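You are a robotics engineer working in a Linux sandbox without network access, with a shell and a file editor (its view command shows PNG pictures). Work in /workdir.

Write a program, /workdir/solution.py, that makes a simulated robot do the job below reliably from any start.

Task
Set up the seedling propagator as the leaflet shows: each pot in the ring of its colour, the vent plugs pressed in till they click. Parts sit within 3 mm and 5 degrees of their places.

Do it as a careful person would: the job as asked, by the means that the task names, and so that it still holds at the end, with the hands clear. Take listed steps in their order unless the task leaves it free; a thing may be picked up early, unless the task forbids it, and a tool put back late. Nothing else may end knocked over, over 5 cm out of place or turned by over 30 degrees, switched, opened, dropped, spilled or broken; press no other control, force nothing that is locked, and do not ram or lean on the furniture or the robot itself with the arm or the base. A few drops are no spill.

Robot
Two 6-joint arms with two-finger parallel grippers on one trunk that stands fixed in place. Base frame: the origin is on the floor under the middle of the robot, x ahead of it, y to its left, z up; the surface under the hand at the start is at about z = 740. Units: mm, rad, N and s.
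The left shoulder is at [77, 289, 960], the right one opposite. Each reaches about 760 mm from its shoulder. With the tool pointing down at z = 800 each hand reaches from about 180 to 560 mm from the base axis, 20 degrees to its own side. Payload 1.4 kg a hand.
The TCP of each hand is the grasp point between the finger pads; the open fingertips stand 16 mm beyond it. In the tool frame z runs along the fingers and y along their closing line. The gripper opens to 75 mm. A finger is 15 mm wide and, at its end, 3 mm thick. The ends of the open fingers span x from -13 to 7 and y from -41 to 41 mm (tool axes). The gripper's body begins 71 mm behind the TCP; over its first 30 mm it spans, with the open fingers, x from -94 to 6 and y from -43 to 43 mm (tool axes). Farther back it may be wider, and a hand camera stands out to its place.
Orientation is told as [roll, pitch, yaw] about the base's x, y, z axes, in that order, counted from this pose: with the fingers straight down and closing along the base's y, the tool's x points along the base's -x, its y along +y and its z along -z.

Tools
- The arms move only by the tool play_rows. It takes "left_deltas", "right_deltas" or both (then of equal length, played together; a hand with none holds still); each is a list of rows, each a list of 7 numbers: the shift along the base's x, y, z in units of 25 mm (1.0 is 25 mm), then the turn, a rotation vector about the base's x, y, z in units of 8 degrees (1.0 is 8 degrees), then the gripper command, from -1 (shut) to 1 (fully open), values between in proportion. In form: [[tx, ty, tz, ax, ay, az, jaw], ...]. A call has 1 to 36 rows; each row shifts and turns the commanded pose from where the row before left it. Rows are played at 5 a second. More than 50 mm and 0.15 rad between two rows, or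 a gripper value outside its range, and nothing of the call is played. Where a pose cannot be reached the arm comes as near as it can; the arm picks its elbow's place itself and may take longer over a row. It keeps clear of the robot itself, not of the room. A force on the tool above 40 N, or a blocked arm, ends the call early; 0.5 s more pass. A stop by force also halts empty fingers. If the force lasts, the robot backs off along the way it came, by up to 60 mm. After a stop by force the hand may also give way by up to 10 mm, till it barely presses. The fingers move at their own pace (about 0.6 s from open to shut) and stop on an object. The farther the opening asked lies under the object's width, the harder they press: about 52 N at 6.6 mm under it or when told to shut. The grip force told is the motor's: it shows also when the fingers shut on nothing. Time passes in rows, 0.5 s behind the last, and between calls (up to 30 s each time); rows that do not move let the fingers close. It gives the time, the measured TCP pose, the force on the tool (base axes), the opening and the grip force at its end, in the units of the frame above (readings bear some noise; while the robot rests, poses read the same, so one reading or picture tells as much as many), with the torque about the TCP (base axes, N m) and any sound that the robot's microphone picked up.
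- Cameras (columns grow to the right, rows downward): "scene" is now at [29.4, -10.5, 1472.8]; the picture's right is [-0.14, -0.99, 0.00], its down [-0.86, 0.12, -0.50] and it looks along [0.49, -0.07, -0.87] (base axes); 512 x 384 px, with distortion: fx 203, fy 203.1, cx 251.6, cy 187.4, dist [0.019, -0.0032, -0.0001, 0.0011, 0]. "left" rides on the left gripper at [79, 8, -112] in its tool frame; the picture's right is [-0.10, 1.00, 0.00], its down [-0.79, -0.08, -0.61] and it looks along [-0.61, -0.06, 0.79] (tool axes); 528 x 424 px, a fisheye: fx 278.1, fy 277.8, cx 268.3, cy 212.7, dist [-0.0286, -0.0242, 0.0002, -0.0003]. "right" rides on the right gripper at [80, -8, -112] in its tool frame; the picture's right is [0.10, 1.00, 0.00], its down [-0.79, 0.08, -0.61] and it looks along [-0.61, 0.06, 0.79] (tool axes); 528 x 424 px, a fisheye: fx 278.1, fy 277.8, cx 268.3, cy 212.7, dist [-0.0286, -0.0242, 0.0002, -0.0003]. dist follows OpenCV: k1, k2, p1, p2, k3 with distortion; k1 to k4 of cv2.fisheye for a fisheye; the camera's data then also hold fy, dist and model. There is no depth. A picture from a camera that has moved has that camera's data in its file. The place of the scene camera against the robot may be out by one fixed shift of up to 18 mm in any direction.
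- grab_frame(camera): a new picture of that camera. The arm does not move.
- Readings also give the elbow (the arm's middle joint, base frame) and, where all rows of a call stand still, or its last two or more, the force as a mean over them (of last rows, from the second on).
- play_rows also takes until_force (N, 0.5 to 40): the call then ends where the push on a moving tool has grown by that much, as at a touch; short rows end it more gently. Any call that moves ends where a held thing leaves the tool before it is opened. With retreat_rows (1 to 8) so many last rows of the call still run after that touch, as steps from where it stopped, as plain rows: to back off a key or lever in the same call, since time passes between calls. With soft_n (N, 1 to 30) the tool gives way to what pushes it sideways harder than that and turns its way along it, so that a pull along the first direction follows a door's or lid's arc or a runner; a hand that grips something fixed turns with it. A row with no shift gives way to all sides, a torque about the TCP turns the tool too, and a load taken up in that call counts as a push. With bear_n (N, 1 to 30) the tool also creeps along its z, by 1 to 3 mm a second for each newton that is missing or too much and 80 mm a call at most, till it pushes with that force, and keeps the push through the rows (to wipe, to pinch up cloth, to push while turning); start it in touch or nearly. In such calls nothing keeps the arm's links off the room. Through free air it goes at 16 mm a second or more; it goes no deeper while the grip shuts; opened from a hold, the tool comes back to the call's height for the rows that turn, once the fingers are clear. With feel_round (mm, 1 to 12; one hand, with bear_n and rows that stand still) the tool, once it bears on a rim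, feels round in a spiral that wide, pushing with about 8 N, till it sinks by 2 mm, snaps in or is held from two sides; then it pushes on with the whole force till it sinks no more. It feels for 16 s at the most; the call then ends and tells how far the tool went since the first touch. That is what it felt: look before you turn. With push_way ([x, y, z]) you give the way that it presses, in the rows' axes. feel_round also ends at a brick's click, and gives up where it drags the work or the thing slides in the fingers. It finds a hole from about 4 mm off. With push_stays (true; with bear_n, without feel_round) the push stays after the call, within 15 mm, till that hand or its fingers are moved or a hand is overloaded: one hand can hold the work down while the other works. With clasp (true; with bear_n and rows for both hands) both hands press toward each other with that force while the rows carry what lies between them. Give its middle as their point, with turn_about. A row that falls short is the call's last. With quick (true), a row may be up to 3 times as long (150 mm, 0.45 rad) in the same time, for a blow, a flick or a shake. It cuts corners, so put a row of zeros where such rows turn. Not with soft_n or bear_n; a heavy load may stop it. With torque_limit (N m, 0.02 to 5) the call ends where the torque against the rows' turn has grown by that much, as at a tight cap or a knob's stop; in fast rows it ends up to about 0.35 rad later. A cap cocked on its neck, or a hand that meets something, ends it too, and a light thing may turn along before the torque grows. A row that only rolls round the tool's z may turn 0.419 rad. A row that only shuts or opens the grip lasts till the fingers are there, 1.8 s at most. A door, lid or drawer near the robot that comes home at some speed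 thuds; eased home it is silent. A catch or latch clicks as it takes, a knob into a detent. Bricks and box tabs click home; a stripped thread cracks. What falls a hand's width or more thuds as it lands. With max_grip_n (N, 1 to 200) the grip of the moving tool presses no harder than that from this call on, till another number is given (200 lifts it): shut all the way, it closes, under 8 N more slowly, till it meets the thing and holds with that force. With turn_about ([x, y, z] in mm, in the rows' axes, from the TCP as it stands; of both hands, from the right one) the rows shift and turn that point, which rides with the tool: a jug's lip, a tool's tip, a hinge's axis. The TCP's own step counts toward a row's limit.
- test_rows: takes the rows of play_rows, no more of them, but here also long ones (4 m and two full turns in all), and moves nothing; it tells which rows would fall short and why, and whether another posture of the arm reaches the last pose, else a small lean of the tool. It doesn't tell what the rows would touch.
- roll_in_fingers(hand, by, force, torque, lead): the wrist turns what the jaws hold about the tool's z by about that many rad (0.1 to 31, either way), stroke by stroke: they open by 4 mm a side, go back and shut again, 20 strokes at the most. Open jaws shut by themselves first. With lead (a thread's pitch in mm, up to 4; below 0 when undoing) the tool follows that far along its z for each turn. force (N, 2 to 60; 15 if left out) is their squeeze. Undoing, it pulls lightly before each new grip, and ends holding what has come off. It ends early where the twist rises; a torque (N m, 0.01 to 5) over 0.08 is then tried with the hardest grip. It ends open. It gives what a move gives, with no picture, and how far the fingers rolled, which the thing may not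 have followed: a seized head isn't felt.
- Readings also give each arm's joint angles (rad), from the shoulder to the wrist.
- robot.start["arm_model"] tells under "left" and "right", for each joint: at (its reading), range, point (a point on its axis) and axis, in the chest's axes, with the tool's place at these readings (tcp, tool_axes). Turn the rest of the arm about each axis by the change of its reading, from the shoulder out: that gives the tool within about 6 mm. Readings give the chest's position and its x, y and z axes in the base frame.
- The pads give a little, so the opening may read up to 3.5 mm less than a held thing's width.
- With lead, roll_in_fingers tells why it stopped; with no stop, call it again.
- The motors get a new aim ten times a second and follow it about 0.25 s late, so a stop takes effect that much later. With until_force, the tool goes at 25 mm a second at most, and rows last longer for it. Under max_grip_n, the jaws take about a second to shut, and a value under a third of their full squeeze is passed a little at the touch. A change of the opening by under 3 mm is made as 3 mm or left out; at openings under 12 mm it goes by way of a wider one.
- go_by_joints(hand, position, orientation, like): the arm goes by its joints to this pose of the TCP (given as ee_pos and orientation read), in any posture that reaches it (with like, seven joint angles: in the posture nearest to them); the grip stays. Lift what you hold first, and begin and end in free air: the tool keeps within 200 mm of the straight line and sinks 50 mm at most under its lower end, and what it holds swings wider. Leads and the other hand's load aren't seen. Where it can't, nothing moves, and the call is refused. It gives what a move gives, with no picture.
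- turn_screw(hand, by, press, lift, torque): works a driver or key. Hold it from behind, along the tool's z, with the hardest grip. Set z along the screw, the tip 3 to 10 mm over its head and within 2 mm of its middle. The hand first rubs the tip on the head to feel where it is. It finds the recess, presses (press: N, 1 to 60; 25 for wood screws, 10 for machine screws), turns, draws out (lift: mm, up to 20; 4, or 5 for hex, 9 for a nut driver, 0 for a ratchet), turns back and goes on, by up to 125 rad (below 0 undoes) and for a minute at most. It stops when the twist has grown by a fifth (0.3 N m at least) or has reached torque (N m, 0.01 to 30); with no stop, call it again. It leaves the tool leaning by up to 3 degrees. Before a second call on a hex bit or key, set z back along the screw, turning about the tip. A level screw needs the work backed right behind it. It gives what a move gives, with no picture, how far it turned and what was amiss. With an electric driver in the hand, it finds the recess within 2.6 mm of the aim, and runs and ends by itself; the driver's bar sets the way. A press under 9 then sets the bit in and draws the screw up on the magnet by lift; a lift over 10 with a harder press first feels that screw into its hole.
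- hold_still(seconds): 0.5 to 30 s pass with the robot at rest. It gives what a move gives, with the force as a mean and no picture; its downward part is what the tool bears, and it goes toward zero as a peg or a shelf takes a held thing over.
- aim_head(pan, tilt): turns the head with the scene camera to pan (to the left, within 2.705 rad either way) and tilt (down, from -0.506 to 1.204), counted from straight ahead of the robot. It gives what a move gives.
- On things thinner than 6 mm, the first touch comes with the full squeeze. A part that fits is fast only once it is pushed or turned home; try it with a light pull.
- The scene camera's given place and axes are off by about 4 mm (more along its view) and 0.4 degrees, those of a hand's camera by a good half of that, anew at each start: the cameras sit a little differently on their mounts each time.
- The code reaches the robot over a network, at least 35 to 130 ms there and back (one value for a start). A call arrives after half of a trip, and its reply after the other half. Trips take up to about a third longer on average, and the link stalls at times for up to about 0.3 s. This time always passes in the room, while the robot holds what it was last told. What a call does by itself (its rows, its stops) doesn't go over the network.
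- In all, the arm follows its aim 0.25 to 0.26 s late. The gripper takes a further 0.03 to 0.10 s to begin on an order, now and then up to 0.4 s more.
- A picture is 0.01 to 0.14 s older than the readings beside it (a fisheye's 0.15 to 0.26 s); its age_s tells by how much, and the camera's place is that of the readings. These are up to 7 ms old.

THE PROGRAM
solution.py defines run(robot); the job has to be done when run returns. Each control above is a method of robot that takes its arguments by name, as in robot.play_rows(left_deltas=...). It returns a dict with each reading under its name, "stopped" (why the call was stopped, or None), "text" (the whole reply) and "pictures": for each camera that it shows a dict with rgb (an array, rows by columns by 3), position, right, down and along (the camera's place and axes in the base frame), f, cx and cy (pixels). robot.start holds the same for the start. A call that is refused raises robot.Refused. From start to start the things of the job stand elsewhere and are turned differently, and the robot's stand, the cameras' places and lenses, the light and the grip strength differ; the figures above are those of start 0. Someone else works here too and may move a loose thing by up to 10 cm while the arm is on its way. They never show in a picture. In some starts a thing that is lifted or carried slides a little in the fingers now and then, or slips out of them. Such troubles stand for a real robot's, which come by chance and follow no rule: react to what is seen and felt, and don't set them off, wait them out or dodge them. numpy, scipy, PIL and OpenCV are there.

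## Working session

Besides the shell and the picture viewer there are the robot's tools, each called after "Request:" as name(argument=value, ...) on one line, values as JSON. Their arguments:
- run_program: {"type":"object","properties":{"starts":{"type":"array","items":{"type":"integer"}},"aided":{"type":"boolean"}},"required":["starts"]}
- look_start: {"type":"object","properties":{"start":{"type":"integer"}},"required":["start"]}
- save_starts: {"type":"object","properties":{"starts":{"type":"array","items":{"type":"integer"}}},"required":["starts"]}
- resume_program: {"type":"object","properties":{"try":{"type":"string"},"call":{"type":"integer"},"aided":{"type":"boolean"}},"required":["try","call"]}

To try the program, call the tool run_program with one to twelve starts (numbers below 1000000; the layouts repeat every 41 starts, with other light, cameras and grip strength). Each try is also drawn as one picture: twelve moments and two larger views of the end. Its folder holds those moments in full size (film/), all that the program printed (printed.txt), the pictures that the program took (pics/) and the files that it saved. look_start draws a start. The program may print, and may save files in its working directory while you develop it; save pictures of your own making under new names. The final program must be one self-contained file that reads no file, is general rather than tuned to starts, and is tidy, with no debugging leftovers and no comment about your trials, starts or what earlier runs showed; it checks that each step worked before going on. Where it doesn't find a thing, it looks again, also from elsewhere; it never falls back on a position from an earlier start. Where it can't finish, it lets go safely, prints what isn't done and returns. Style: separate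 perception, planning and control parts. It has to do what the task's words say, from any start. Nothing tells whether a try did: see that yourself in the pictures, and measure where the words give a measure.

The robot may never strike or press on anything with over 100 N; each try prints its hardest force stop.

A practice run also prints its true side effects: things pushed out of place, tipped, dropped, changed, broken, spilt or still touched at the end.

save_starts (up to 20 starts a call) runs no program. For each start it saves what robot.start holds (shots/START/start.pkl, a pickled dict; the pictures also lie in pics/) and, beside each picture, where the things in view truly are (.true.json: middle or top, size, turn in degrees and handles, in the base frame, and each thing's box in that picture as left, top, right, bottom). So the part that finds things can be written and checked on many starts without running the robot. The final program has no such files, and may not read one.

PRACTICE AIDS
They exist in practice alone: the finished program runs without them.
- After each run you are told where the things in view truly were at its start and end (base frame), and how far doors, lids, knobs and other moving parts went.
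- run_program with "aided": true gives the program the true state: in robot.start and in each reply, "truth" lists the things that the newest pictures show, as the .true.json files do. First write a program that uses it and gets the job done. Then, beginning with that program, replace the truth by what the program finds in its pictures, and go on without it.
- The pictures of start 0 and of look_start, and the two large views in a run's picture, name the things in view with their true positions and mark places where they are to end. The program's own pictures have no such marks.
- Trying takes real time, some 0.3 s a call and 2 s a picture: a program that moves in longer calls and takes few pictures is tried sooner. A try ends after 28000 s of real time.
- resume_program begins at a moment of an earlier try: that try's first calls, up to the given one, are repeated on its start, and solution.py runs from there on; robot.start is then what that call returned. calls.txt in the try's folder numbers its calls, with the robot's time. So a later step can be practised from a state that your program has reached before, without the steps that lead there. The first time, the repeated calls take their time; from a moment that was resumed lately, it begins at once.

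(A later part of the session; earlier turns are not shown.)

```bash
cd /workdir; sed -n 330,649p src/e_control.py
```

```text
    def search(self, thing, seat):
        """Looks from several sides for a part that a picture has missed: in its place, on its seat and nearby."""
        scene, shots, matches = self.scene, [], []
        near_seat = seat and length(seat.miss(thing)[:2]) < 40
        if thing.parent and thing.kind.is_round and not thing.kind.snaps:
            scene.belief.loosen(thing, spread(tilt=6), carry(seat.pose, seat.gates[-1][0] * UP))
        for hand in self.go_round(thing):
            track = self.look(hand, thing.root)[thing]
            if scene.reconsider(track, hand.shot) or track.convincing:
                return True
            if near_seat and scene.try_seat(thing, hand.shot, seat):
                return True
            shots.append(hand.shot)
            if scene.relocate(thing, shots):
                DBG.note("relocated", thing.kind.name, thing.world[:3, 3])  # dbg
                return True
            matches.append(track.match * (thing.parent is not None or track.in_view > 0.5))
        return bool(matches) and (max(matches) > 0.3 if thing.parent else np.median(matches) > 0.4)

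    # Taking and putting

    def take(self, move):
        """Grips a part and lifts it."""
        hand, thing, grip = self.hands[move.eye], move.thing, move.grip
        tool = thing.world @ move.hold

        def miss(height):
            return lambda: raised(step_between(hand.tool, thing.world @ move.hold), height)

        def look(*shifted_things):
            tracks = self.look(hand, *shifted_things)
            if self.scene.reconsider(tracks[thing], hand.shot):
                raise Mishap(f"the {thing.kind.name} rests otherwise than it seemed to")
            return tracks

        self.go_over(hand, tool, max(HOVER, SAFE_HEIGHT - tool[2, 3]), move.opening)
        self.expect(hand, thing, look(thing.root))
        for height, tolerance in ((grip.depth + 9, 2.5), (0, 1.6)):
            hand.settle(hand.eye.tool, miss(height), tolerance)
            if not look()[thing].good and self.look_again(hand)[thing].absent and thing not in self.scene.faint:
                raise Mishap(f"the {thing.kind.name} is not where it was")
        hand.settle(hand.eye.tool, miss(0), 1.0)
        DBG.note("grasp miss", miss(0)())  # dbg
        if length(miss(0)() * MISS_WEIGHTS) < 4:
            hand.set_jaw(0, max_grip_n=grip.squeeze)
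        DBG.note("closed", hand.opening, grip.width)  # dbg
        if not -4.5 < hand.opening - grip.width < 1.5 + 3 * move.skew:
            hand.set_jaw(move.opening, max_grip_n=200)
            self.scene.doubted.add(thing)
            raise Mishap(f"the fingers missed the {thing.kind.name}")
        pose = squeezed(thing, move.hold, hand.tool)
        self.scene.attach(thing, hand.eye.tool, IN_HAND + 6 * move.skew * SLIDING, pose)
        hand.move, hand.width, hand.clicked = move, hand.opening, False
        self.look(hand)
        hand.rise(20)
        self.check_load(hand)

    def put(self, hand, seat):
        """Sets the held part on a seat and lets go of it."""
        thing, (cost, tool) = hand.held, self.planner.seating(hand.move, seat)
        if not np.isfinite(cost):
            DBG.note("seating", hand.eye.joints_for(seat.world @ inverse(thing.world) @ hand.tool).round(2).tolist())  # dbg
            raise Mishap(f"the {thing.kind.name} cannot be put down as it is held")
        if seat.parent and not thing.kind.is_round:
            self.go_over(hand, self.planner.beside(hand.shot, thing, shifted(tool, seat.hover * UP), seat.parent))
            self.expect(hand, seat.parent, self.check_load(hand, seat.parent))
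            tool = self.planner.seating(hand.move, seat)[1]
        self.go_over(hand, tool, seat.hover)
        self.come_near(hand, seat)
        if seat.gates:
            self.guide_in(hand, seat)
        else:
            hand.lower(thing, lambda: seat.miss(thing), -4)
            self.check_load(hand)
        self.let_go(hand, seat)
        if seat.parent and not thing.kind.is_round:
            self.look_over(thing, seat)

    def come_near(self, hand, seat):
        """Looks at the held part and its seat from where both show well, then goes most of the way down."""
        thing = hand.held
        if seat.parent and thing.kind.is_round:
            self.expect(hand, seat.parent, self.check_load(hand, seat.parent.root))
        else:
            self.check_load(hand)
        if seat.parent and thing in self.scene.doubted - self.scene.faint:
            raise Mishap(f"the {thing.kind.name} does not show in the hand")
        hand.settle(thing, lambda: raised(seat.miss(thing), seat.hover - 22), 2.5)

    def guide_in(self, hand, seat):
        """Lowers the held part through the seat's gates; where it catches it is lifted and tried a little aside.

        A large part that keeps catching on its last gate is left resting there, to be taken anew.
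        """
        thing, gates, large = hand.held, seat.gates, not hand.held.kind.is_round
        ahead, lesson = unit((seat.world[:3, 3] - hand.eye.camera.world[:3, 3]) * [1, 1, 0]), np.zeros(3)
        for tried, (along, across) in enumerate(PECKS, 1):
            offset = along * ahead + across * np.cross(UP, ahead) + large * (lesson - LARGE_CREEP * ahead)
            offset /= max(length(offset) / 2.8, 1)

            def miss():
                step = seat.miss(thing)
                inside = ramp(gates[-1][0] + step[2], 4, 11)
                return step + np.r_[offset + inside * (np.clip(seat.slack(), -2, 2) - CREEP * ahead), 0, 0, 0]

            for (height, tolerance), (floor, _) in zip(gates, [*gates[1:], (-6, 0)]):
                self.line_up(hand, lambda: raised(miss(), height + 3), tolerance)
                hand.steer(thing, raised(miss(), height - 2.5), spare_shoulder=True, learn=False)
                DBG.note("entered", raised(miss(), height), hand.force)  # dbg
                if not hand.lower(thing, miss, floor + 3, height, 3 + 2.5 * tolerance):
                    break
            if not hand.clicked:
                self.check_load(hand)
            DBG.note("down", seat.miss(thing), "fault", seat.fault(thing), hand.force)  # dbg
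            if hand.clicked or seat.has_taken(thing) and (not thing.kind.snaps or hand.press(thing)):
                return
            left, lesson = -seat.miss(thing)[2], seat.miss(thing)[:3] * [0.4, 0.4, 0]
            if not large:
                hand.rise(seat.hover - left)
                self.scene.belief.loosen(thing, TURNING, PAD_MIDDLE)
                self.come_near(hand, seat)
            elif tried >= 4 and left < gates[-1][0] + 2:
                return
            else:
                gates = [gate for gate in seat.gates if gate[0] < left + 7] or seat.gates[-1:]
                hand.rise(gates[0][0] + 3 - left)
        raise Mishap(f"the {thing.kind.name} does not go in")

    def line_up(self, hand, miss, tolerance):
        """Steers and looks in turn till a picture shows the held part where it should be."""
        for _ in range(4):
            hand.settle(hand.held, miss, tolerance)
            self.look(hand)
            DBG.note("align", miss())  # dbg
            if length(miss() * MISS_WEIGHTS) < 1.4 * tolerance:
                return
        hand.settle(hand.held, miss, tolerance)

    def let_go(self, hand, seat):
        """Opens the fingers, draws them up and looks at how the part stands."""
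        thing, grip = hand.held, hand.move.grip
        hand.relax()
        pose = thing.world if seat.parent else thing.rest.below(thing.world)
        self.scene.attach(thing, seat.parent, thing.spread(1, 1, 1, 1), pose)
        hand.move = None
        hand.set_jaw(grip.opening(RELEASE_GAP), max_grip_n=200)
        hand.rise(grip.depth + 14)
        convincing = self.look(hand)[thing].convincing
        if seat.parent and not (convincing and seat.fault(thing) < seat.tolerance):
            self.scene.try_seat(thing, hand.shot, seat)
        if not convincing:
            self.scene.doubted.add(thing)
        DBG.note("released", seat.miss(thing), "fault", seat.fault(thing))  # dbg
        DBG.scene(self, "put", thing)  # dbg

    def empty_hands(self):
        """After a mishap, sets down what a hand still holds and notes what it has lost."""
        for hand in (hand for hand in self.hands.values() if hand.held):
            thing, move = hand.held, hand.move
            hand.play([], rests=4)
            if hand.opening < hand.width / 2:
                self.scene.attach(thing, None, thing.spread(5, yaw=3), thing.rest.below(thing.world))
                self.scene.doubted.add(thing)
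                self.scene.fallen.add(thing)
                hand.move = None
            elif hand.clicked:
                self.let_go(hand, move.seat)
            else:
                hand.width = hand.opening
                seat = self.planner.aside(move)
                if seat is None:
                    raise Unfinished(f"there is no room to set the {thing.kind.name} down")
                self.put(hand, seat)

    def end(self):
        """Leaves nothing in the hands and takes them out of the way."""
        for hand in self.hands.values():
            with contextlib.suppress(Mishap, self.robot.Refused):
                if hand.held:
                    thing, below = hand.held, Seat(None, hand.held.rest.below(hand.held.world))
                    hand.move = None
                    hand.lower(thing, lambda: raised(np.zeros(6), below.miss(thing)[2]), -4)
                    hand.set_jaw(min(hand.opening + 14, WIDEST))
            for _ in range(3):
                with contextlib.suppress(Mishap, self.robot.Refused):
                    hand.park()


class Job:
    """The steps of the leaflet, each of them checked before the next begins."""

    def __init__(self, robot):
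        tray, rack, dome, tube, gauge = map(Thing, (make_tray(), make_rack(), make_dome(), make_tube(), make_float()))
        pots = {colour: Thing(make_pot(colour)) for colour in RINGS}
        plugs = [Thing(kind) for kind in [make_plug()] * len(VENTS)]
        self.tray, self.plugs, self.steps = tray, plugs, [[rack], [tube], [gauge], list(pots.values()), [dome], plugs]
        self.seats = seats = {}
        seats[rack] = Seat(tray, make_pose(TRAY_FLOOR * UP), 3.0, [(LEDGE - TRAY_FLOOR, 1.3), (3.5, 0.6)])
        seats[tube] = Seat(rack, np.eye(4), 4.5, [(PLATE, 0.6)], seats[rack])
        seats[gauge] = Seat(tube, make_pose(TUBE_FLOOR * UP), 4.5, [(40, 0.6)], seats[tube])
        for colour, pot in pots.items():
            seats[pot] = Seat(rack, make_pose([*RINGS[colour], 0]), 5.0, [(PLATE, 1.0)], seats[rack])
        seats[dome] = Seat(tray, make_pose(LEDGE * UP), 4.8, [(48, 2.5), (RIM - LEDGE, 0.8)])
        for plug, x in zip(plugs, VENTS):
            seats[plug] = Seat(dome, make_pose([x, 0, ROOF - STUB]), 4.5, [(STUB, 0.6)])
        plain = [tray, rack, dome, pots["yellow"], pots["blue"], pots["orange"], gauge, *plugs]
        self.place = Workplace(robot, [*plain, pots["white"], tube])
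        self.scene, self.done, self.snapped = self.place.scene, set(), set()
        self.attempts, self.searches = collections.Counter(), collections.Counter()
        self.tray_is_placed, self.latest = False, None

    @property
    def to_do(self):
        return [thing for step in self.steps for thing in step if thing not in self.done]

    def run(self):
        for _ in range(MAX_ROUNDS):
            try:
                if not self.place.planner:
                    self.place.begin()
                self.place.empty_hands()
                self.clear_doubts()
                self.check_seats()
                if self.doubts():
                    continue
                if not self.to_do:
                    return
                self.carry_out(self.next_move())
            except (Mishap, self.place.robot.Refused, np.linalg.LinAlgError) as mishap:
                print(f"Trying again: {mishap}.")
                if self.place.aim:
                    self.place.planner.shun(*self.place.aim)
                DBG.note("MISHAP", str(mishap))  # dbg
        raise Unfinished("too much went wrong")

    def doubts(self):
        """The parts that a picture has missed, but for those under the dome and those often missed wrongly."""
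        covered = [thing for step in self.steps[:4] for thing in step] if self.steps[4][0] in self.done else []
        return [thing for thing in self.scene.parts
                if thing in self.scene.doubted and thing not in covered and self.searches[thing] < 3]

    def clear_doubts(self):
        while self.doubts():
            thing = self.doubts()[0]
            seat, was_done, place = self.seats.get(thing), thing in self.done, thing.middle
            DBG.note("SEARCH", thing.kind.name); DBG.focus = [thing]  # dbg
            self.searches[thing] += 1
            if self.place.search(thing, seat):
                self.scene.doubted.discard(thing)
                if length(thing.middle - place) < 6 and thing not in self.scene.fallen:
                    self.scene.faint.add(thing)
                if was_done and (thing.parent is not seat.parent or thing is self.latest and not self.sits(thing)):
                    self.done.discard(thing)
            elif was_done:
                self.scene.doubted.discard(thing)
            else:
                self.scene.give_up(thing)
                self.place.survey()

    def sits(self, thing):
        seat = self.seats[thing]
        fits = seat.fault(thing) < seat.tolerance * (0.9 + 0.1 * self.attempts[thing])
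        return thing.parent is seat.parent and (thing in self.snapped if thing.kind.snaps else fits)

    def check_seats(self):
        """Ticks off the parts that are seen on their seats. After the last of several, their base is looked over."""
        for step in self.steps:
            for thing in (thing for thing in step if thing not in self.done and self.sits(thing)):
                seat, self.latest = self.seats[thing], thing
                self.scene.attach(thing, seat.parent, thing.spread(0.6, 0.1, 0.1, 0.4), seat.settled(thing))
                self.done.add(thing)
                DBG.note("DONE", thing.kind.name)  # dbg
                if len(step) > 1 and self.done.issuperset(step):
                    self.scene.doubted.add(seat.parent)
                    self.searches.clear()

    def next_move(self):
        planner = self.place.planner
        if not self.tray_is_placed:
            places = {self.tray: np.eye(4)}
            for thing in self.to_do:
                places[thing] = places[self.seats[thing].parent] @ self.seats[thing].pose
            move = planner.tray_move(self.tray, {thing: places[thing] for thing in self.to_do})
            if move and self.attempts[self.tray] < 3:
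                return move
            self.tray_is_placed = True
        step = next(step for step in self.steps if self.to_do[0] in step)
        things = [thing for thing in step if thing not in self.done]
        if things == self.plugs:
            self.seats.update(zip(things, planner.pair_off(things, [self.seats[thing] for thing in things])))
        return planner.first_of({thing: self.seats[thing] for thing in things})

    def carry_out(self, move):
        thing, hand = move.thing, self.place.hands[move.eye]
        if not np.isfinite(move.cost):
            raise Unfinished(f"there is no way to bring the {thing.kind.name} to its place")
        if self.attempts[thing] >= MAX_ATTEMPTS:
            raise Unfinished(f"the {thing.kind.name} could not be fitted")
        DBG.move(thing, move)  # dbg
        self.attempts[thing] += 1
        self.searches[thing] = 0
        self.place.take(move)
        try:
            self.place.put(hand, move.seat)
        finally:
            if hand.clicked and thing.kind.snaps:
                self.snapped.add(thing)
        self.tray_is_placed = True


def run(robot):
    job = Job(robot)
    try:
        job.run()
        print("The propagator is set up.")
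    except Exception as reason:
        DBG.note(traceback.format_exc())  # dbg
        print(f"Stopped: {reason}. Not in place: {', '.join(thing.kind.name for thing in job.to_do)}.")
    job.place.end()
```

```bash
cd /workdir; grep -n -B14 "MISHAP" runs/040_start0/dbg.txt | cut -c1-200 | sed -n 16,60p; echo ======; grep -n -B12 "MISHAP" runs/040_start96/dbg.txt | cut -c1-200 | head -30
```

```text
--
70- 262.5    lower -2.62 [-2.5 -0.1 -0.1][ 0.3  0.5 -0. ] [1.5 0.  0.4]
71- 263.7    lower -4 [-2.5  0.9  0.3][0.1 0.8 0.2] [0.7 0.2 0.9]
72- 263.7   #35 m7 rack 600/1.00 e[-0.3 -1.3 -2. ]y-0.1t0.7/1
73- 268.1   #36 m3 rack 496/1.00 e[-0.3 -0.6 -0.6]y-0.1t0.5/0
74- 268.1 released [-3.5  0.8  0.6][ 0.4 -0.3  0.1] fault 4.18
75- 268.1 MOVE rack right w 7 tilt 15 cost 0.27 from [ 548. -251.  739.] to [476. -24. 744.] skew 0 cpu 57
76- 272.9   #37 m2 rack 398/1.00 e[-0.4 -0.8 -0.5]y-0.1t0.5/0 tray 0/0.00 e[ 0.4  1.  -0. ]y-0.7t0.0/0
77- 275.5   #38 m1 rack 527/1.00 e[-0.3 -0.6 -0.6]y-0.1t0.5/0 tray 0/0.00 e[ 0.4  1.  -0. ]y-0.7t0.0/0
78- 277.4   #39 m1 rack 597/1.00 e[-0.3 -0.5 -0.8]y-0.1t0.5/0 tray 0/0.00 e[ 0.4  1.1 -0. ]y-0.7t0.0/0
79- 280.4 grasp miss [-0.8  0.6  0.1][-0.2  0.4  0. ]
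80- 281.6 closed 7.3 7
81- 281.6   #40 m3 rack 601/1.00 e[-0.7 -0.4 -0.9]y-0.0t0.5/0 tray 0/0.00 e[ 0.4  1.1 -0. ]y-0.7t0.0/0
82- 283.5   #41 m1 rack 601/1.00 e[-0.4 -0.6 -1.5]y-0.2t0.7/0 tray 0/0.00 e[ 0.4  1.1 -0. ]y-0.7t0.0/0
83- 290.7   #42 m1 rack 599/1.00 e[-1.2  1.   0.6]y-0.5t4.7/5 tray 317/0.83 e[-1.1  0.1 -0. ]y-0.6t0.0/0
84: 305.4 MISHAP the right hand did not get there
--
325- 929.0   #140 m2 tray 370/0.75 e[-0.8  2.3  0.1]y0.1t2.2/2 BAD white pot:0.34
326- 933.9    lower 4.99 [ 1.8 -1.1 -3. ][-0.  -0.1 -0.1] [ 0.3 -0.3 -1.8]
327- 935.1    lower 1.49 [ 0.7 -0.9 -1.2][ 0.3  0.4 -0.2] [ 1.6 -1.4 -2. ]
328- 936.4    lower -2.01 [ 0.8  1.1 -0.2][ 0.1  0.1 -0. ] [-1.3  0.4 -1.3]
329- 937.6    lower -4 [-0.4 -0.1 -0.5][ 0.4  0.4 -0.3] [ 0.7 -1.1  2.3]
330- 937.6   #141 m6 tray 369/0.78 e[-0.6  2.4 -0.2]y0.2t0.2/0 BAD white pot:0.32
331- 942.2   #142 m3 tray 366/0.72 e[-2.3  2.1  0.6]y-0.3t0.1/0 BAD white pot:0.34
332- 942.2 released [-1.5 -0.1 -0.6][ 0.1  0.  -0.7] fault 3.04
333- 942.2 MOVE rack right w 7 tilt 15 cost 0.2 from [ 564. -212.  740.] to [528. -16. 745.] skew 0 cpu 115
334- 959.8   #143 m3 rack 416/0.98 e[-0.8 -0.3  0.1]y0.4t0.2/0 tray 39/0.97 e[-2.   1.2  0.1]y-0.2t0.1/0
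335- 963.1   #144 m1 rack 406/0.93 e[-0.9 -0.6  0.1]y0.4t0.2/0 tray 6/0.00 e[-2.   1.1  0. ]y-0.1t0.1/0
336- 967.7   #145 m3 rack 386/0.92 e[-0.8 -0.7  0.1]y0.4t0.2/0 tray 1/0.00 e[-2.   1.1  0. ]y-0.1t0.1/0
337- 975.6 grasp miss [3.9 2.2 2.3][ 0.3 -1.2  0.1]
338- 975.6 closed 25.2 7
339: 976.6 MISHAP the fingers missed the rack
======
24- 118.3    lower 1.48 [-1.  -0.4 -2.4][-0.3  0.6 -0.2] [ 0.9  0.9 -1.7]
25- 119.5    lower -2.02 [-0.5  0.6 -0.9][-0.1  0.5 -0. ] [-1.6 -1.   0.3]
26- 120.7    lower -4 [-1.8 -0.2 -0.7][0.  0.3 0.1] [-2.4 -1.4 -0.1]
27- 120.7   #17 m7 tray 377/0.88 e[-1.  -0.6 -0. ]y-0.1t0.2/0
28- 124.9   #18 m3 tray 434/0.88 e[-0.8 -1.1  0.5]y-0.1t0.2/0
29- 124.9 released [-2.   1.1 -0.5][-0.   0.2  0.1] fault 2.45
30- 124.9 MOVE rack right w 7 tilt 35 cost 3.32 from [ 733. -268.  740.] to [ 533. -143.  744.] skew 0 cpu 33
31- 132.3   #19 m2 rack 427/0.84 e[-1.1 -1.9 -0. ]y-0.4t0.0/0 tray 57/0.67 e[-0.7 -1.1  0.6]y-0.0t0.2/0
32- 135.4   #20 m1 rack 451/0.82 e[-1. -2. -0.]y-0.4t0.0/0 tray 93/0.60 e[-0.7 -1.1  0.6]y-0.0t0.1/0
33- 143.7   #21 m4 rack 413/0.78 e[-0.9 -1.9 -0. ]y-0.4t0.0/0 tray 125/0.63 e[-0.8 -1.1  0.5]y-0.0t0.1/0
34- 154.8 grasp miss [2.5 1.7 6.6][ 0.1 -0.5 -0.1]
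35- 154.8 closed 24.8 7
36: 155.8 MISHAP the fingers missed the rack
```

```bash
cd /workdir; cat src/d_plan.py
```

```text
# ======================================================================================================================
# Planning
# ======================================================================================================================

HOVER, GUIDE_ROOM = 45.0, 33.0
# With the tool above this height the fingertips clear the tallest loose part.
SAFE_HEIGHT = TABLE + 126
APPROACH_GAP, RELEASE_GAP = 18, 10
# The arm is unsteady when its elbow is bent by less than this.
EASY_ELBOW = 0.62
TILTS, SKEWS = np.arange(-50, 61, 5) * DEG, np.array([25, -25, 45, -45]) * DEG
RELAY_COST, TRAY_COST, CLEARING_COST, SKEW_COST = 3.0, 4.0, 5.0, 10.0


class Seat:
    """Where a part goes: on which other part (None for the table), how exactly, and through which gates.

    A gate is a height above the seat at which the part enters an opening, with how well it must be lined up there.
    A part with play in its seat can make up for how the other part sits on its own seat, the one below.
    """

    def __init__(self, parent, pose, tolerance=np.inf, gates=(), below=None):
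        self.parent, self.pose, self.tolerance, self.gates, self.below = parent, pose, tolerance, gates, below
        self.hover = GUIDE_ROOM + (gates[0][0] if gates else 0)

    @property
    def world(self):
        return self.parent.world @ self.pose if self.parent else self.pose

    def miss(self, thing):
        """The step (shift and turn, in the base's axes) from a part to the nearest pose in which it fits the seat."""
        own, seat = thing.world, self.world
        if thing.kind.is_round:
            return np.r_[seat[:3, 3] - own[:3, 3], turn_between(own[:3, 2], seat[:3, 2])]
        return min((step_between(own, seat @ other) for other in thing.kind.turns), key=lambda step: length(step[3:]))

    def slack(self):
        """The level shift to where the seat would be if the parts below it sat just on their own seats."""
        if not self.below:
            return np.zeros(3)
        ideal = nudged(self.parent.world, self.below.miss(self.parent)) @ self.pose
        return (ideal - self.world)[:3, 3] * [1, 1, 0] + self.below.slack()

    def fault(self, thing, weights=1.0):
        """How far the farthest corner of a part is from its place."""
        corners = thing.kind.hull.vertices * ([0.7, 0.7, 0.6] if thing.kind.is_round else 1)
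        ways = carry(nudged(thing.world, self.miss(thing)), corners) - carry(thing.world, corners)
        return length(ways * weights).max()

    def has_taken(self, thing):
        """Whether a part that is still held is in far enough to be let go. Its height tells most about that."""
        if thing.kind.is_round:
            return -self.miss(thing)[2] < self.gates[-1][0] / 2 and length(self.miss(thing)[:2]) < 8
        return self.fault(thing, [0.5, 0.5, 1]) < 0.9 * self.tolerance

    def settled(self, thing):
        """The pose of a part that stands squarely on this seat, at the spot where it is seen."""
        local = inverse(self.world) @ thing.world
        return self.world @ make_pose([*local[:2, 3], 0], about_z(heading(local)))


class Ground:
    """What stands around the kit: the robot's deck, the leaflets, and maybe low things beside the kit's own area."""
    CELL, CORNER, SHAPE = 2.0, np.array([-100, -900]), (560, 850)

    def __init__(self, things, leaflets):
        middles, outside = np.array([thing.world[:3, 3] for thing in things]), np.ones(self.SHAPE, np.uint8)
        self.near = max(middles[:, 0].min() + 10, DECK_FRONT + 80)
        corners = list(itertools.product(*np.c_[middles.min(0), middles.max(0)]))
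        self.draw(outside, np.vstack([corners, *(carry(thing.world, thing.kind.vertices) for thing in things)]), 0)
        self.unknown = np.float32(TABLE + 22 * (ndimage.distance_transform_edt(outside) * self.CELL > 26))
        places = np.moveaxis(np.indices(self.SHAPE), 0, -1) * self.CELL + self.CORNER
        self.fixed = np.float32(DECK_TOP + 14) * (places[..., 0] < DECK_FRONT + 12)
        for leaflet in leaflets:
            behind, aside = np.moveaxis((places - leaflet[:2, 3]) @ leaflet[:2, :2], -1, 0)
            sheet = TABLE + np.minimum((behind + 18) / np.tan(LEAFLET_LEAN), LEAFLET_HEIGHT)
            self.fixed = np.maximum(self.fixed, np.float32(sheet * (np.abs(aside) < LEAFLET_HALF + 10)))

    @classmethod
    def cells(cls, points):
        return np.clip(np.rint((points[..., :2] - cls.CORNER) / cls.CELL), 0, np.array(cls.SHAPE) - 1).astype(np.int32)

    @classmethod
    def draw(cls, grid, points, value):
        cv2.fillConvexPoly(grid, cv2.convexHull(cls.cells(points)[:, ::-1].copy()), value)


class Relief:
    """The heights of all that stands on the table but the part to be moved, widened by several margins."""
    MARGINS, COSTS = (2, 5, 10, 18), (np.inf, 2.5, 0.6, 0.2)

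    def __init__(self, ground, things, moved):
        self.ground, heights = ground, ground.unknown.copy()
        if moved:
            ground.draw(heights, carry(moved.world, moved.rest.sole(45)), TABLE)
        pieces = [carry(thing.world, solid.vertices) for thing in things if moved not in thing.lineage()
                  for solid in thing.kind.bulk]
        for piece in sorted(pieces, key=lambda piece: piece[:, 2].max()):
            ground.draw(heights, piece, piece[:, 2].max())
        disks = (length(np.moveaxis(np.mgrid[-9:10, -9:10], 0, -1)) * ground.CELL <= margin for margin in self.MARGINS)
        self.layers = np.stack([cv2.dilate(np.maximum(heights, ground.fixed), np.uint8(disk)) for disk in disks], -1)

    def headroom(self, poses, points):
        """For each pose and margin, how far the lowest of the points that ride on the pose is above the relief."""
        world = points @ np.swapaxes(poses[..., :3, :3], -1, -2) + poses[..., None, :3, 3]
        cells = self.ground.cells(world)
        return (world[..., 2:] - self.layers[cells[..., 0], cells[..., 1]]).min(-2)

    def crowding(self, poses, points):
        return np.where(self.headroom(poses, points) < 1.0, self.COSTS, 0).sum(-1)

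    def free_spots(self, kind, rest, room, also=()):
        """Poses all over the kit's own area, and given ones, at which a part can rest with this much room around it."""
        places = itertools.product(np.arange(self.ground.near + 60 * rest.lies, 680, 18), range(-520, 400, 18), [TABLE])
        yaws = range(0, 360, 30) if rest.lies else [0] if kind.is_round else range(0, 180, 15)
        turns = [about_z(yaw * DEG) for yaw in yaws]
        poses = np.array([make_pose(place, axes) for place in places for axes in turns])
        poses = np.concatenate([poses[::5 if rest.lies else 1] @ rest.pose, np.reshape(also, (-1, 4, 4))])
        poses = poses[self.headroom(poses, rest.sole(0)[::5])[:, 2] > -1]
        return poses[self.headroom(poses, rest.sole(room - self.MARGINS[2]))[:, 2] > -1]


class Holds:
    """Ways to hold a part: the grips, and for each the tool's pose in the part's frame."""

    def __init__(self, kind, pairs):
        self.kind, self.grips, self.tools = kind, [grip for grip, _ in pairs], np.array([tool for _, tool in pairs])
        self.costs = np.array([grip.cost for grip in self.grips])


@functools.lru_cache(maxsize=None)
def holds_of(kind, rest):
    """All grips of a resting part at all tilts at which the hand is clear of the pieces that it does not pinch."""
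    pairs = []
    for grip, tilt in itertools.product(rest.grips, TILTS):
        points = carry(grip.tool(tilt), hand_points(grip.opening(APPROACH_GAP)))
        pinched, above = np.r_[grip.place, grip.top - 0.5], points[points[:, 2] > grip.top + 6]
        gaps = (solid.distance(above if solid.distance(pinched) < 0 else points).min() for solid in kind.bulk)
        if kind.is_round or min(gaps) > 2:
            pairs.append((grip, inverse(rest.pose) @ grip.tool(tilt)))
    return Holds(kind, pairs)


class Reach:
    """Tells what poses of the tool cost one arm."""

    def __init__(self, eye):
        self.eye, self.shunned = eye, []

    def strain(self, tools, fine):
        """Little where the arm is at ease, the camera looks down at the work and nothing has gone wrong before."""
        eye = self.eye
        joints, raised = eye.joints_for(tools), eye.joints_for(make_pose(HOVER * UP) @ tools)
        margin = np.minimum(eye.arm.margin(joints), eye.arm.margin(raised) + 0.08)
        camera = tools[..., :3, :3] @ eye.camera.pose[:3, 3]
        slant, ahead = np.arccos(unit(camera)[..., 2]) / DEG, tools[..., 0, 3] + camera[..., 0] - DECK_FRONT
        cost = 2.5 * ramp(margin, 0.4, 0.05) ** 2 + 8 * ramp(margin, 0.14, 0.02)
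        cost += 0.15 * (joints[..., 4] - np.pi / 2) ** 2 + 0.04 * joints[..., 5] ** 2
        cost += (1.0 if fine else 0.3) * ((slant - 45) / 21) ** 2 * (1 + ramp(slant, 60, 85))
        cost += 3 * ramp(ahead, 25, -10) + 6 * fine * ramp(slant, 22, 12)
        for other in self.shunned:
            apart = (tools - other)[..., :3, :] / [0.5, 0.5, 0.5, 90]
            cost += 2 * np.exp(-(apart ** 2).sum((-2, -1)))
        return np.where((margin > 0.02) & (ahead > -10), cost, np.inf)

    def strains(self, holds, poses, fine, steepest=0.55):
        """For poses of a part and holds on it: the tool's poses for each of the part's turns, and their strain.

        The fingers' closing line should be level, and may be no steeper than given.
        """
        tools = (poses[..., None, :, :] @ holds.kind.turns)[..., None, :, :, :] @ holds.tools[:, None]
        slopes = np.abs(tools[..., 2, 1])
        able, costs = (slopes < steepest) & (tools[..., 2, 2] < -0.42), np.full(slopes.shape, np.inf)
        costs[able] = self.strain(tools[able], fine) + 5 * slopes[able]
        return tools, costs + holds.costs[:, None]

    def least_strains(self, holds, poses, fine):
        """The strain for each of many poses of a part and each hold, at the best of the part's turns."""
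        return np.concatenate([self.strains(holds, some, fine, 0.25)[1].min(-1)
                               for some in np.array_split(poses, len(poses) // 30 + 1)])

    def best_tools(self, holds, pose, relief, gap, fine, leeway=0.0):
        """For each hold on a part at one pose: the cost and the tool's pose at the best of the part's turns."""
        tools, costs = self.strains(holds, pose, fine)
        for grip, tool, cost in zip(holds.grips, tools, costs):
            able, points = np.isfinite(cost), hand_points(grip.width, grip.opening(gap))
            cost[able] += relief.crowding(make_pose(leeway * UP) @ tool[able], points)
        return costs.min(1), tools[np.arange(len(costs)), costs.argmin(1)]


class Move:
    """A plan to carry a part to a seat: by which arm and grip, and with which tool poses at its start and end."""

    def __init__(self, cost, thing, eye, grip, start, end, seat):
        self.cost, self.thing, self.eye, self.grip, self.seat = cost, thing, eye, grip, seat
        self.start, self.hold, self.end = start, inverse(thing.world) @ start, end
        self.skew = np.arcsin(min(abs(self.hold[2, 1]), 0.8))
        self.opening = grip.opening(APPROACH_GAP + grip.extra_gap(self.skew))


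def cheapest(moves):
    return min(moves, key=lambda move: move.cost)


class Planner:
    """Chooses arms, grips, free spots, viewpoints and paths for the scene as it is known now."""

    def __init__(self, scene, eyes, leaflets):
        self.scene, self.eyes, self.ground = scene, eyes, Ground(scene.things, leaflets)
        self.reaches = {eye: Reach(eye) for eye in eyes}

    def relief(self, moved=None, without=()):
        return Relief(self.ground, [thing for thing in self.scene.things if thing not in without], moved)

    def shun(self, eye, tool):
        self.reaches[eye].shunned.append(tool)

    # Moves

    def _ends(self, thing, pose, relief, gap=APPROACH_GAP, fine=False):
        """The costs and tool poses at one end of a part's move, for each arm and hold."""
        holds = holds_of(thing.kind, thing.rest)
        found = [reach.best_tools(holds, pose, relief, gap, fine) for reach in self.reaches.values()]
        return np.array([costs for costs, _ in found]), np.array([tools for _, tools in found])

    def _start(self, thing, relief):
        """The costs and tool poses for taking a part. One that lies may be met askew; it turns as the fingers close."""
        costs, tools = self._ends(thing, thing.world, relief)
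        grip = thing.rest.grips[0]
        pivot = make_pose(carry(thing.world @ inverse(thing.rest.pose), [*grip.place, 0]))
        for skew in (skew for skew in SKEWS if thing.rest.lies and grip.opening(12 + grip.extra_gap(skew)) < WIDEST):
            pose = pivot @ make_pose(axes=about_z(skew)) @ inverse(pivot) @ thing.world
            other_costs, other_tools = self._ends(thing, pose, relief, APPROACH_GAP + grip.extra_gap(skew))
            better = other_costs + SKEW_COST * abs(skew) < costs
            costs[better], tools[better] = other_costs[better] + SKEW_COST * abs(skew), other_tools[better]
        return costs, tools

    def _strains(self, thing, poses, fine):
        holds = holds_of(thing.kind, thing.rest)
        return np.stack([reach.least_strains(holds, poses, fine) for reach in self.reaches.values()], 1)

    def _move(self, thing, start, end, later, seat):
        """The move with the arm and hold that suit both its ends best; later is the cost of what must follow it."""
        costs = start[0] + end[0] + later
        arm, k = np.unravel_index(np.argmin(costs), costs.shape)
        grip = holds_of(thing.kind, thing.rest).grips[k]
        return Move(costs[arm, k], thing, self.eyes[arm], grip, start[1][arm, k], end[1][arm, k], seat)

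    def _relay(self, thing, start, spots, relief, onward):
        """The best move to one of some free spots, given what the way on from there costs with each arm and hold."""
        strains = self._strains(thing, spots, False)
        tolls = RELAY_COST + 0.002 * length(spots[:, :3, 3] - thing.world[:3, 3])
        bounds = (start[0] + strains).min((1, 2)) + (strains + onward).min((1, 2)) + tolls
        best = self._move(thing, start, start, np.inf, Seat(None, thing.world))
        for tried, k in enumerate(np.argsort(bounds)[:300]):
            if bounds[k] + 0.2 + 0.03 * tried >= best.cost:
                break
            end = self._ends(thing, spots[k], relief)
            later = (end[0] + onward).min() + tolls[k]
            best = cheapest([best, self._move(thing, start, end, later, Seat(None, spots[k]))])
        return best

    def _toward(self, thing, seat, relief):
        """The move straight to a seat, or to a free spot from which the part is taken anew."""
        start = self._start(thing, relief)
        if thing.rest is not thing.kind.rests[0]:
            best = self._righting(thing, start, relief, 30)
            return best if np.isfinite(best.cost) else self._righting(thing, start, relief, 16)
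        end = self._ends(thing, seat.world, relief, RELEASE_GAP, True)
        best = self._move(thing, start, end, 0, seat)
        for room, worth_it in ((30, start[0].min() + end[0].min() + RELAY_COST), (16, 1000)):
            if best.cost > worth_it:
                spots = relief.free_spots(thing.kind, thing.rest, room)
                best = cheapest([best, self._relay(thing, start, spots, relief, end[0])])
        return best

    def _righting(self, thing, start, relief, room):
        """The move that turns a fallen part a quarter turn toward upright, or first lays it where that is easier."""
        kind, rest = thing.kind, thing.rest
        spots = relief.free_spots(kind, kind.rests[1 if rest.is_upturned else 0], room)
        best = self._relay(thing, start, spots, relief, 0)
        if best.cost > start[0].min() + 2 * RELAY_COST and len(spots):
            easiest = spots[np.unique(self._strains(thing, spots, False).argmin(0))]
            onward = np.min([self._ends(thing, spot, relief)[0] for spot in easiest], 0) + RELAY_COST
            best = cheapest([best, self._relay(thing, start, relief.free_spots(kind, rest, room), relief, onward)])
        return best

    def _with_clearing(self, thing, plan):
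        """The move that a plan gives or, if it is much better without some small parts, a move of one of those."""
        best = plan(self.relief(thing))
        loose = [one for one in self.scene.things if one.kind.is_round and not one.parent and one is not thing]
        if best.cost < 3 * CLEARING_COST or not loose:
            return best
        bare = plan(self.relief(thing, loose))
        points = hand_points(bare.opening)
        footprint = carry(bare.seat.world, thing.rest.sole(8))
        needed = np.vstack([carry(bare.start, points), carry(bare.end, points), footprint])

        def room(kind, poses):
            low = needed[needed[:, 2] < TABLE + kind.height + 3, :2]
            return length(poses[..., None, :2, 3] - low).min(-1, initial=np.inf) - kind.vertices[:, 0].max()

        blockers = [other for other in loose if room(other.kind, other.world) < 20]
        cost = bare.cost + CLEARING_COST * len(blockers)
        moves = []
        for other in blockers if cost < best.cost else []:
            relief = self.relief(other)
            spots = relief.free_spots(other.kind, other.rest, 20)
            spots = spots[room(other.kind, spots) > 32]
            moves.append(self._relay(other, self._start(other, relief), spots, relief, 0))
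        return cheapest(moves) if any(np.isfinite(move.cost) for move in moves) else best

    def move(self, thing, seat):
        """The next move on a part's way to its seat."""
        return self._with_clearing(thing, lambda relief: self._toward(thing, seat, relief))

    def first_of(self, seats):
        """The next move for several parts whose order is free: that of the part which would lose most by waiting."""
        moves = [self.move(thing, seat) for thing, seat in seats.items()]
        others = [thing for thing in self.scene.things if thing not in seats]

        def loss(thing, move):
            placed = [Thing(other.kind, pose=seat.world) for other, seat in seats.items() if other is not thing]
            last = self._toward(thing, seats[thing], Relief(self.ground, others + placed, thing))
            return min(last.cost, 50) - move.cost - (CLEARING_COST if move.thing is not thing else 0)

        return moves[np.argmax([loss(*pair) for pair in zip(seats, moves)])] if len(moves) > 1 else moves[0]

    def pair_off(self, things, seats):
        """The order of two like seats in which they suit two like parts best."""
        return min((seats, seats[::-1]),
                   key=lambda order: sum(min(self.move(*pair).cost, 50) for pair in zip(things, order)))

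    def tray_move(self, tray, places):
        """A move of the empty tray to a spot that the arms reach much better, or None if it is well where it is."""
        relief = self.relief(tray)
        spots = np.concatenate([[tray.world], relief.free_spots(tray.kind, tray.rest, 26)])
        totals = 0.01 * length(spots[:, :3, 3] - spots[0, :3, 3])
        for thing, place in places.items():
            taking = np.minimum(self._start(thing, self.relief(thing))[0], 30)
            seating = np.minimum(self._strains(thing, spots @ place, True), 30)
            totals += np.minimum((taking + seating).min((1, 2)), taking.min() + seating.min((1, 2)) + RELAY_COST + 0.5)
        self.totals = totals  # dbg
        start = self._start(tray, relief)
        best = cheapest(self._move(tray, start, self._ends(tray, spots[k], relief), totals[k] + TRAY_COST,
                                   Seat(None, spots[k])) for k in np.argsort(totals)[:40])
        return best if best.cost < totals[0] else None

    @staticmethod
    def _hold_now(move):
        return Holds(move.thing.kind, [(move.grip, inverse(move.thing.world) @ move.eye.tool.world)])

    def seating(self, move, seat):
        """The cost and the tool's pose for putting a part on a seat as it is held now."""
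        costs, tools = self.reaches[move.eye].best_tools(self._hold_now(move), seat.world, self.relief(move.thing),
                                                         RELEASE_GAP, True, leeway=3 if seat.parent else 9)
        return costs[0], tools[0]

    def aside(self, move):
        """A free spot nearby at which a part can be set down as it is held now, or None."""
        kind, relief = move.thing.kind, self.relief(move.thing)
        for rest, room in itertools.product(kind.rests, (30, 16, 10)):
            spots = relief.free_spots(kind, rest, room, rest.below(move.start @ inverse(move.hold)))
            costs = 0.01 * length(spots[:, :3, 3] - move.thing.world[:3, 3])
            costs += self.reaches[move.eye].least_strains(self._hold_now(move), spots, False)[:, 0]
            for seat in (Seat(None, spots[k]) for k in np.argsort(costs)[:60]):
                if np.isfinite(self.seating(move, seat)[0]):
                    return seat
        return None

    # Viewpoints

    @staticmethod
    def _riding_points(opening, held):
        load = [held.kind.rests[0].sole(0), held.kind.hull.vertices] if held else []
        return np.vstack([hand_points(round(opening)), *(carry(held.pose, points) for points in load)])

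    def _view_costs(self, shot, thing, tools, held=None):
        costs = self.reaches[shot.eye].strain(tools, False)
        costs += self.relief(held).crowding(make_pose(-15 * UP) @ tools, self._riding_points(shot.opening, held))
        costs += 3 * ramp(unit(carry(tools, shot.eye.camera.pose[:3, 3]) - thing.middle)[:, 2], np.cos(35 * DEG), 1)
        for k in np.flatnonzero(np.isfinite(costs)):
            costs[k] += 6 * (1 - self.scene.would_see(shot, tools[k], thing))
        return costs

    def outlooks(self, thing, shots, count=3):
        """Arms and poses from which an empty hand sees a thing well, each from another side; shots give the cameras."""
        place, tools = thing.middle, []
        above = max(SAFE_HEIGHT + 15 - place[2], thing.kind.height / 2 + 70)
        for yaw, tilt, back in itertools.product(range(-90, 91, 30), (-15, 5, 25, 45), (0, 40)):
            axes = about_z(yaw * DEG) @ about_y(-tilt * DEG) @ FINGERS_DOWN
            way = axes[:, 2] / axes[2, 2] * above + back * unit(axes[:, 0] * [1, 1, 0])
            tools.append(make_pose(place + way, axes))
        tools, found = np.array(tools), []
        costs = np.array([self._view_costs(shot, thing, tools) for shot in shots])
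        cameras = carry(tools, shots[0].eye.camera.pose[:3, 3])
        while len(found) < count and np.isfinite(costs.min()):
            arm, k = np.unravel_index(np.argmin(costs), costs.shape)
            found.append((shots[arm].eye, tools[k]))
            costs += 6 * ramp(length(cameras - cameras[k]), 200, 40)
        return found

    def beside(self, shot, held, tool, thing):
        """A pose near a given one from which the camera sees a thing past the large part that the hand holds."""
        tools = np.array([shifted(tool, way) for reach in (90, 150) for way in circle(reach, 0, count=8)] + [tool])
        costs = self._view_costs(shot, thing, tools, held) + 0.006 * length(tools[:, :3, 3] - tool[:3, 3])
        return tools[np.argmin(costs)] if np.isfinite(costs.min()) else tool

    # Paths

    def path(self, eye, start, goal, opening, held=None):
        """Legs of joint waypoints from start to goal: up, across as low as is safe, and down."""
        relief, points = self.relief(held), self._riding_points(opening, held)
        lowest, tries = min(eye.tool_at(start)[2, 3], eye.tool_at(goal)[2, 3], 1050), []

        def climb(joints, height):
            tool = eye.tool_at(joints)
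            tools = np.array([shifted(tool, z * UP) for z in np.linspace(0, max(height - tool[2, 3], 0), 8)])
            return eye.arm.within(eye.joints_for(tools), min(EASY_ELBOW, joints[2]))

        for height in np.arange(lowest, 1060, 12):
            up, down = climb(start, height), climb(goal, height)
            across = np.linspace(up[-1], down[-1], 40)
            room = relief.headroom(np.array([eye.tool_at(joints) for joints in across]), points)[:, -1].min()
            tries.append((min(room, 22), -height, [up, across, down[::-1]]))
            if room > 22:
                break
        return max(tries, key=lambda entry: entry[:2])[2]
```

```bash
cd /workdir; cat tmp/dbg.py; sed -n 82,92p runs/040_start0/dbg.txt | cut -c1-220; awk '$2>=283 && $2<=312' runs/040_start0/calls.txt | cut -c1-250 | head -20; head -5 runs/040_start0/calls.txt | cut -c1-200
```

```text
import pickle, time, traceback
np.set_printoptions(precision=1, suppress=True, linewidth=200)
NAMES = {'green water tray': 'tray', 'grey pot rack': 'rack', 'clear dome': 'dome', 'black gauge tube': 'tube', 'orange float': 'float', 'red vent plug': 'plug', **{c + ' seedling pot': c + ' pot' for c in RINGS}}
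class Dbg:
    def __init__(s): s.log = []; s.truth = []; s.t = 0; s.n = 0; s.focus = None; s.out = open('dbg.txt', 'w'); s.moves = 0
    def fmt(s, a):
        if isinstance(a, np.ndarray) and a.shape == (6,): return str(a[:3].round(1)) + str((a[3:] / DEG).round(1))
        return str(round(a, 2) if isinstance(a, float) else a)
    def note(s, *a): print(f'{s.t:6.1f}', *map(s.fmt, a), file=s.out, flush=True)
    def played(s, hand, commands, r):
        s.t = r['time']; s.moves += 1
        s.log.append(('play', hand.side, np.array(commands), hand.joints, hand.middle.copy(), hand.force, hand.opening, s.t))
        if r['stopped']: s.note('STOPPED', r['stopped'], hand.force, hand.opening)
        extra = [l for l in r['text'].splitlines() if l.strip() and not l.startswith(('time', 'left_', 'right_', 'chest', 'head pan', 'left joints allow', 'right joints allow'))]
        if extra: s.note('TEXT', str(extra)[:300])
    def shot(s, hand, r):
        s.truth = r.get('truth') or []; s.n += 1; s.pic = r['pictures'][hand.side]
        s.log.append(('shot', hand.side, s.n, hand.joints, hand.opening, {k: v for k, v in s.pic.items() if k != 'rgb'}, s.truth, s.t))
    def err(s, th):
        T = [t for t in s.truth if NAMES.get(t['name']) == th.kind.name]
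        if not T: return ''
        c = carry(th.world, [0, 0, th.kind.height / 2]); t = min(T, key=lambda t: length(c - t['centre']))
        return f"e{(c - t['centre']).round(1)}" + ('' if th.kind.is_round else f"y{((heading(th.world) / DEG - t['yaw']) + 90) % 180 - 90:.1f}") + f"t{lean(th.world) / DEG:.1f}/{t['tilt']}"
    def tracks(s, job, hand, tracks):
        s.log.append(('fit', hand.side, s.n, hand.eye.camera.world, hand.tool, [(t.kind.name, t.world, k.count, k.match, k.fill, k.seen) for t, k in tracks.items()]))
        f = [t for t in (s.focus or []) if t in tracks]
        bad = [f'{t.kind.name}:{k.match:.2f}' for t, k in tracks.items() if t not in f and not k.good and k.in_view > 0.7]
        s.note(f'  #{s.n} m{s.moves}', *[f'{t.kind.name} {tracks[t].count}/{tracks[t].match:.2f} {s.err(t)}' for t in f], *(['BAD'] + bad if bad else [])); s.moves = 0
    def scene(s, job, tag, thing=None):
        if thing is None: s.note(tag, *[f'{t.kind.name}{t.world[:2, 3].round()}' for t in job.scene.things])
        s.save()
    def move(s, thing, m):
        s.focus = [thing] + (m.seat.parent.lineage()[:1] if m.seat.parent else [])
        s.note('MOVE', thing.kind.name, m.eye.arm.side, 'w', m.grip.width, 'tilt', round(np.degrees(np.arcsin(-m.hold[2, 0]))), 'cost', float(m.cost), 'from', thing.world[:3, 3].round(), 'to', m.seat.world[:3, 3].round(), 'skew', round(m.skew / DEG), 'cpu', round(time.process_time()))
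    def save(s): pickle.dump(s.log, open('log.pkl', 'wb'))
DBG = Dbg()
_run = run
def run(robot):
    try: _run(robot)
    except Exception: DBG.note(traceback.format_exc()); print(traceback.format_exc()[-600:])
    DBG.note('END cpu', round(time.process_time()), 'pics', DBG.n); DBG.save()
 283.5   #41 m1 rack 601/1.00 e[-0.4 -0.6 -1.5]y-0.2t0.7/0 tray 0/0.00 e[ 0.4  1.1 -0. ]y-0.7t0.0/0
 290.7   #42 m1 rack 599/1.00 e[-1.2  1.   0.6]y-0.5t4.7/5 tray 317/0.83 e[-1.1  0.1 -0. ]y-0.6t0.0/0
 305.4 MISHAP the right hand did not get there
 314.1   #43 m4 rack 599/1.00 e[-1.5 -2.  -0.8]y-0.3t0.5/0 tray 76/0.72 e[-0.8  0.1 -0. ]y-0.6t0.0/0
 317.1    lower 6.64 [ 1.1 -0.6 -6.8][-0.1  0.1 -0.1] [ 0.8  0.8 -0.5]
 318.4    lower 3.14 [-0.2 -1.  -3.9][-0.2  0.6 -0.1] [ 0.1 -0.2 -1.2]
 319.6    lower -0.36 [ 0.8 -0.7 -1. ][-0.1  0.1 -0.1] [-0.8 -0.7  0.8]
 320.9    lower -3.86 [-0.1 -1.  -0.9][-0.1  0.1 -0.1] [-1.2  0.3  2.3]
 322.1    lower -4 [-0.7 -1.2 -1.3][-0.2  0.5 -0.1] [1.5 1.6 2.5]
 322.1   #44 m6 rack 595/1.00 e[-0.4 -1.3  1.1]y0.1t0.3/0 tray 89/0.78 e[-0.8 -0.  -0. ]y-0.5t0.0/0
 326.4   #45 m3 rack 510/1.00 e[-0.8 -1.1  0.6]y0.3t0.1/0 tray 122/0.86 e[-0.8 -0.7 -0. ]y-0.6t0.0/0
135 283.5 s play_rows
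136 283.6 s grab_frame
137 290.7 s play_rows
138 290.8 s grab_frame
139 299.0 s play_rows
140 305.4 s play_rows
141 306.9 s play_rows
1 6.5 s play_rows
2 9.1 s play_rows
3 10.4 s aim_head
4 10.5 s grab_frame
5 16.5 s play_rows
```

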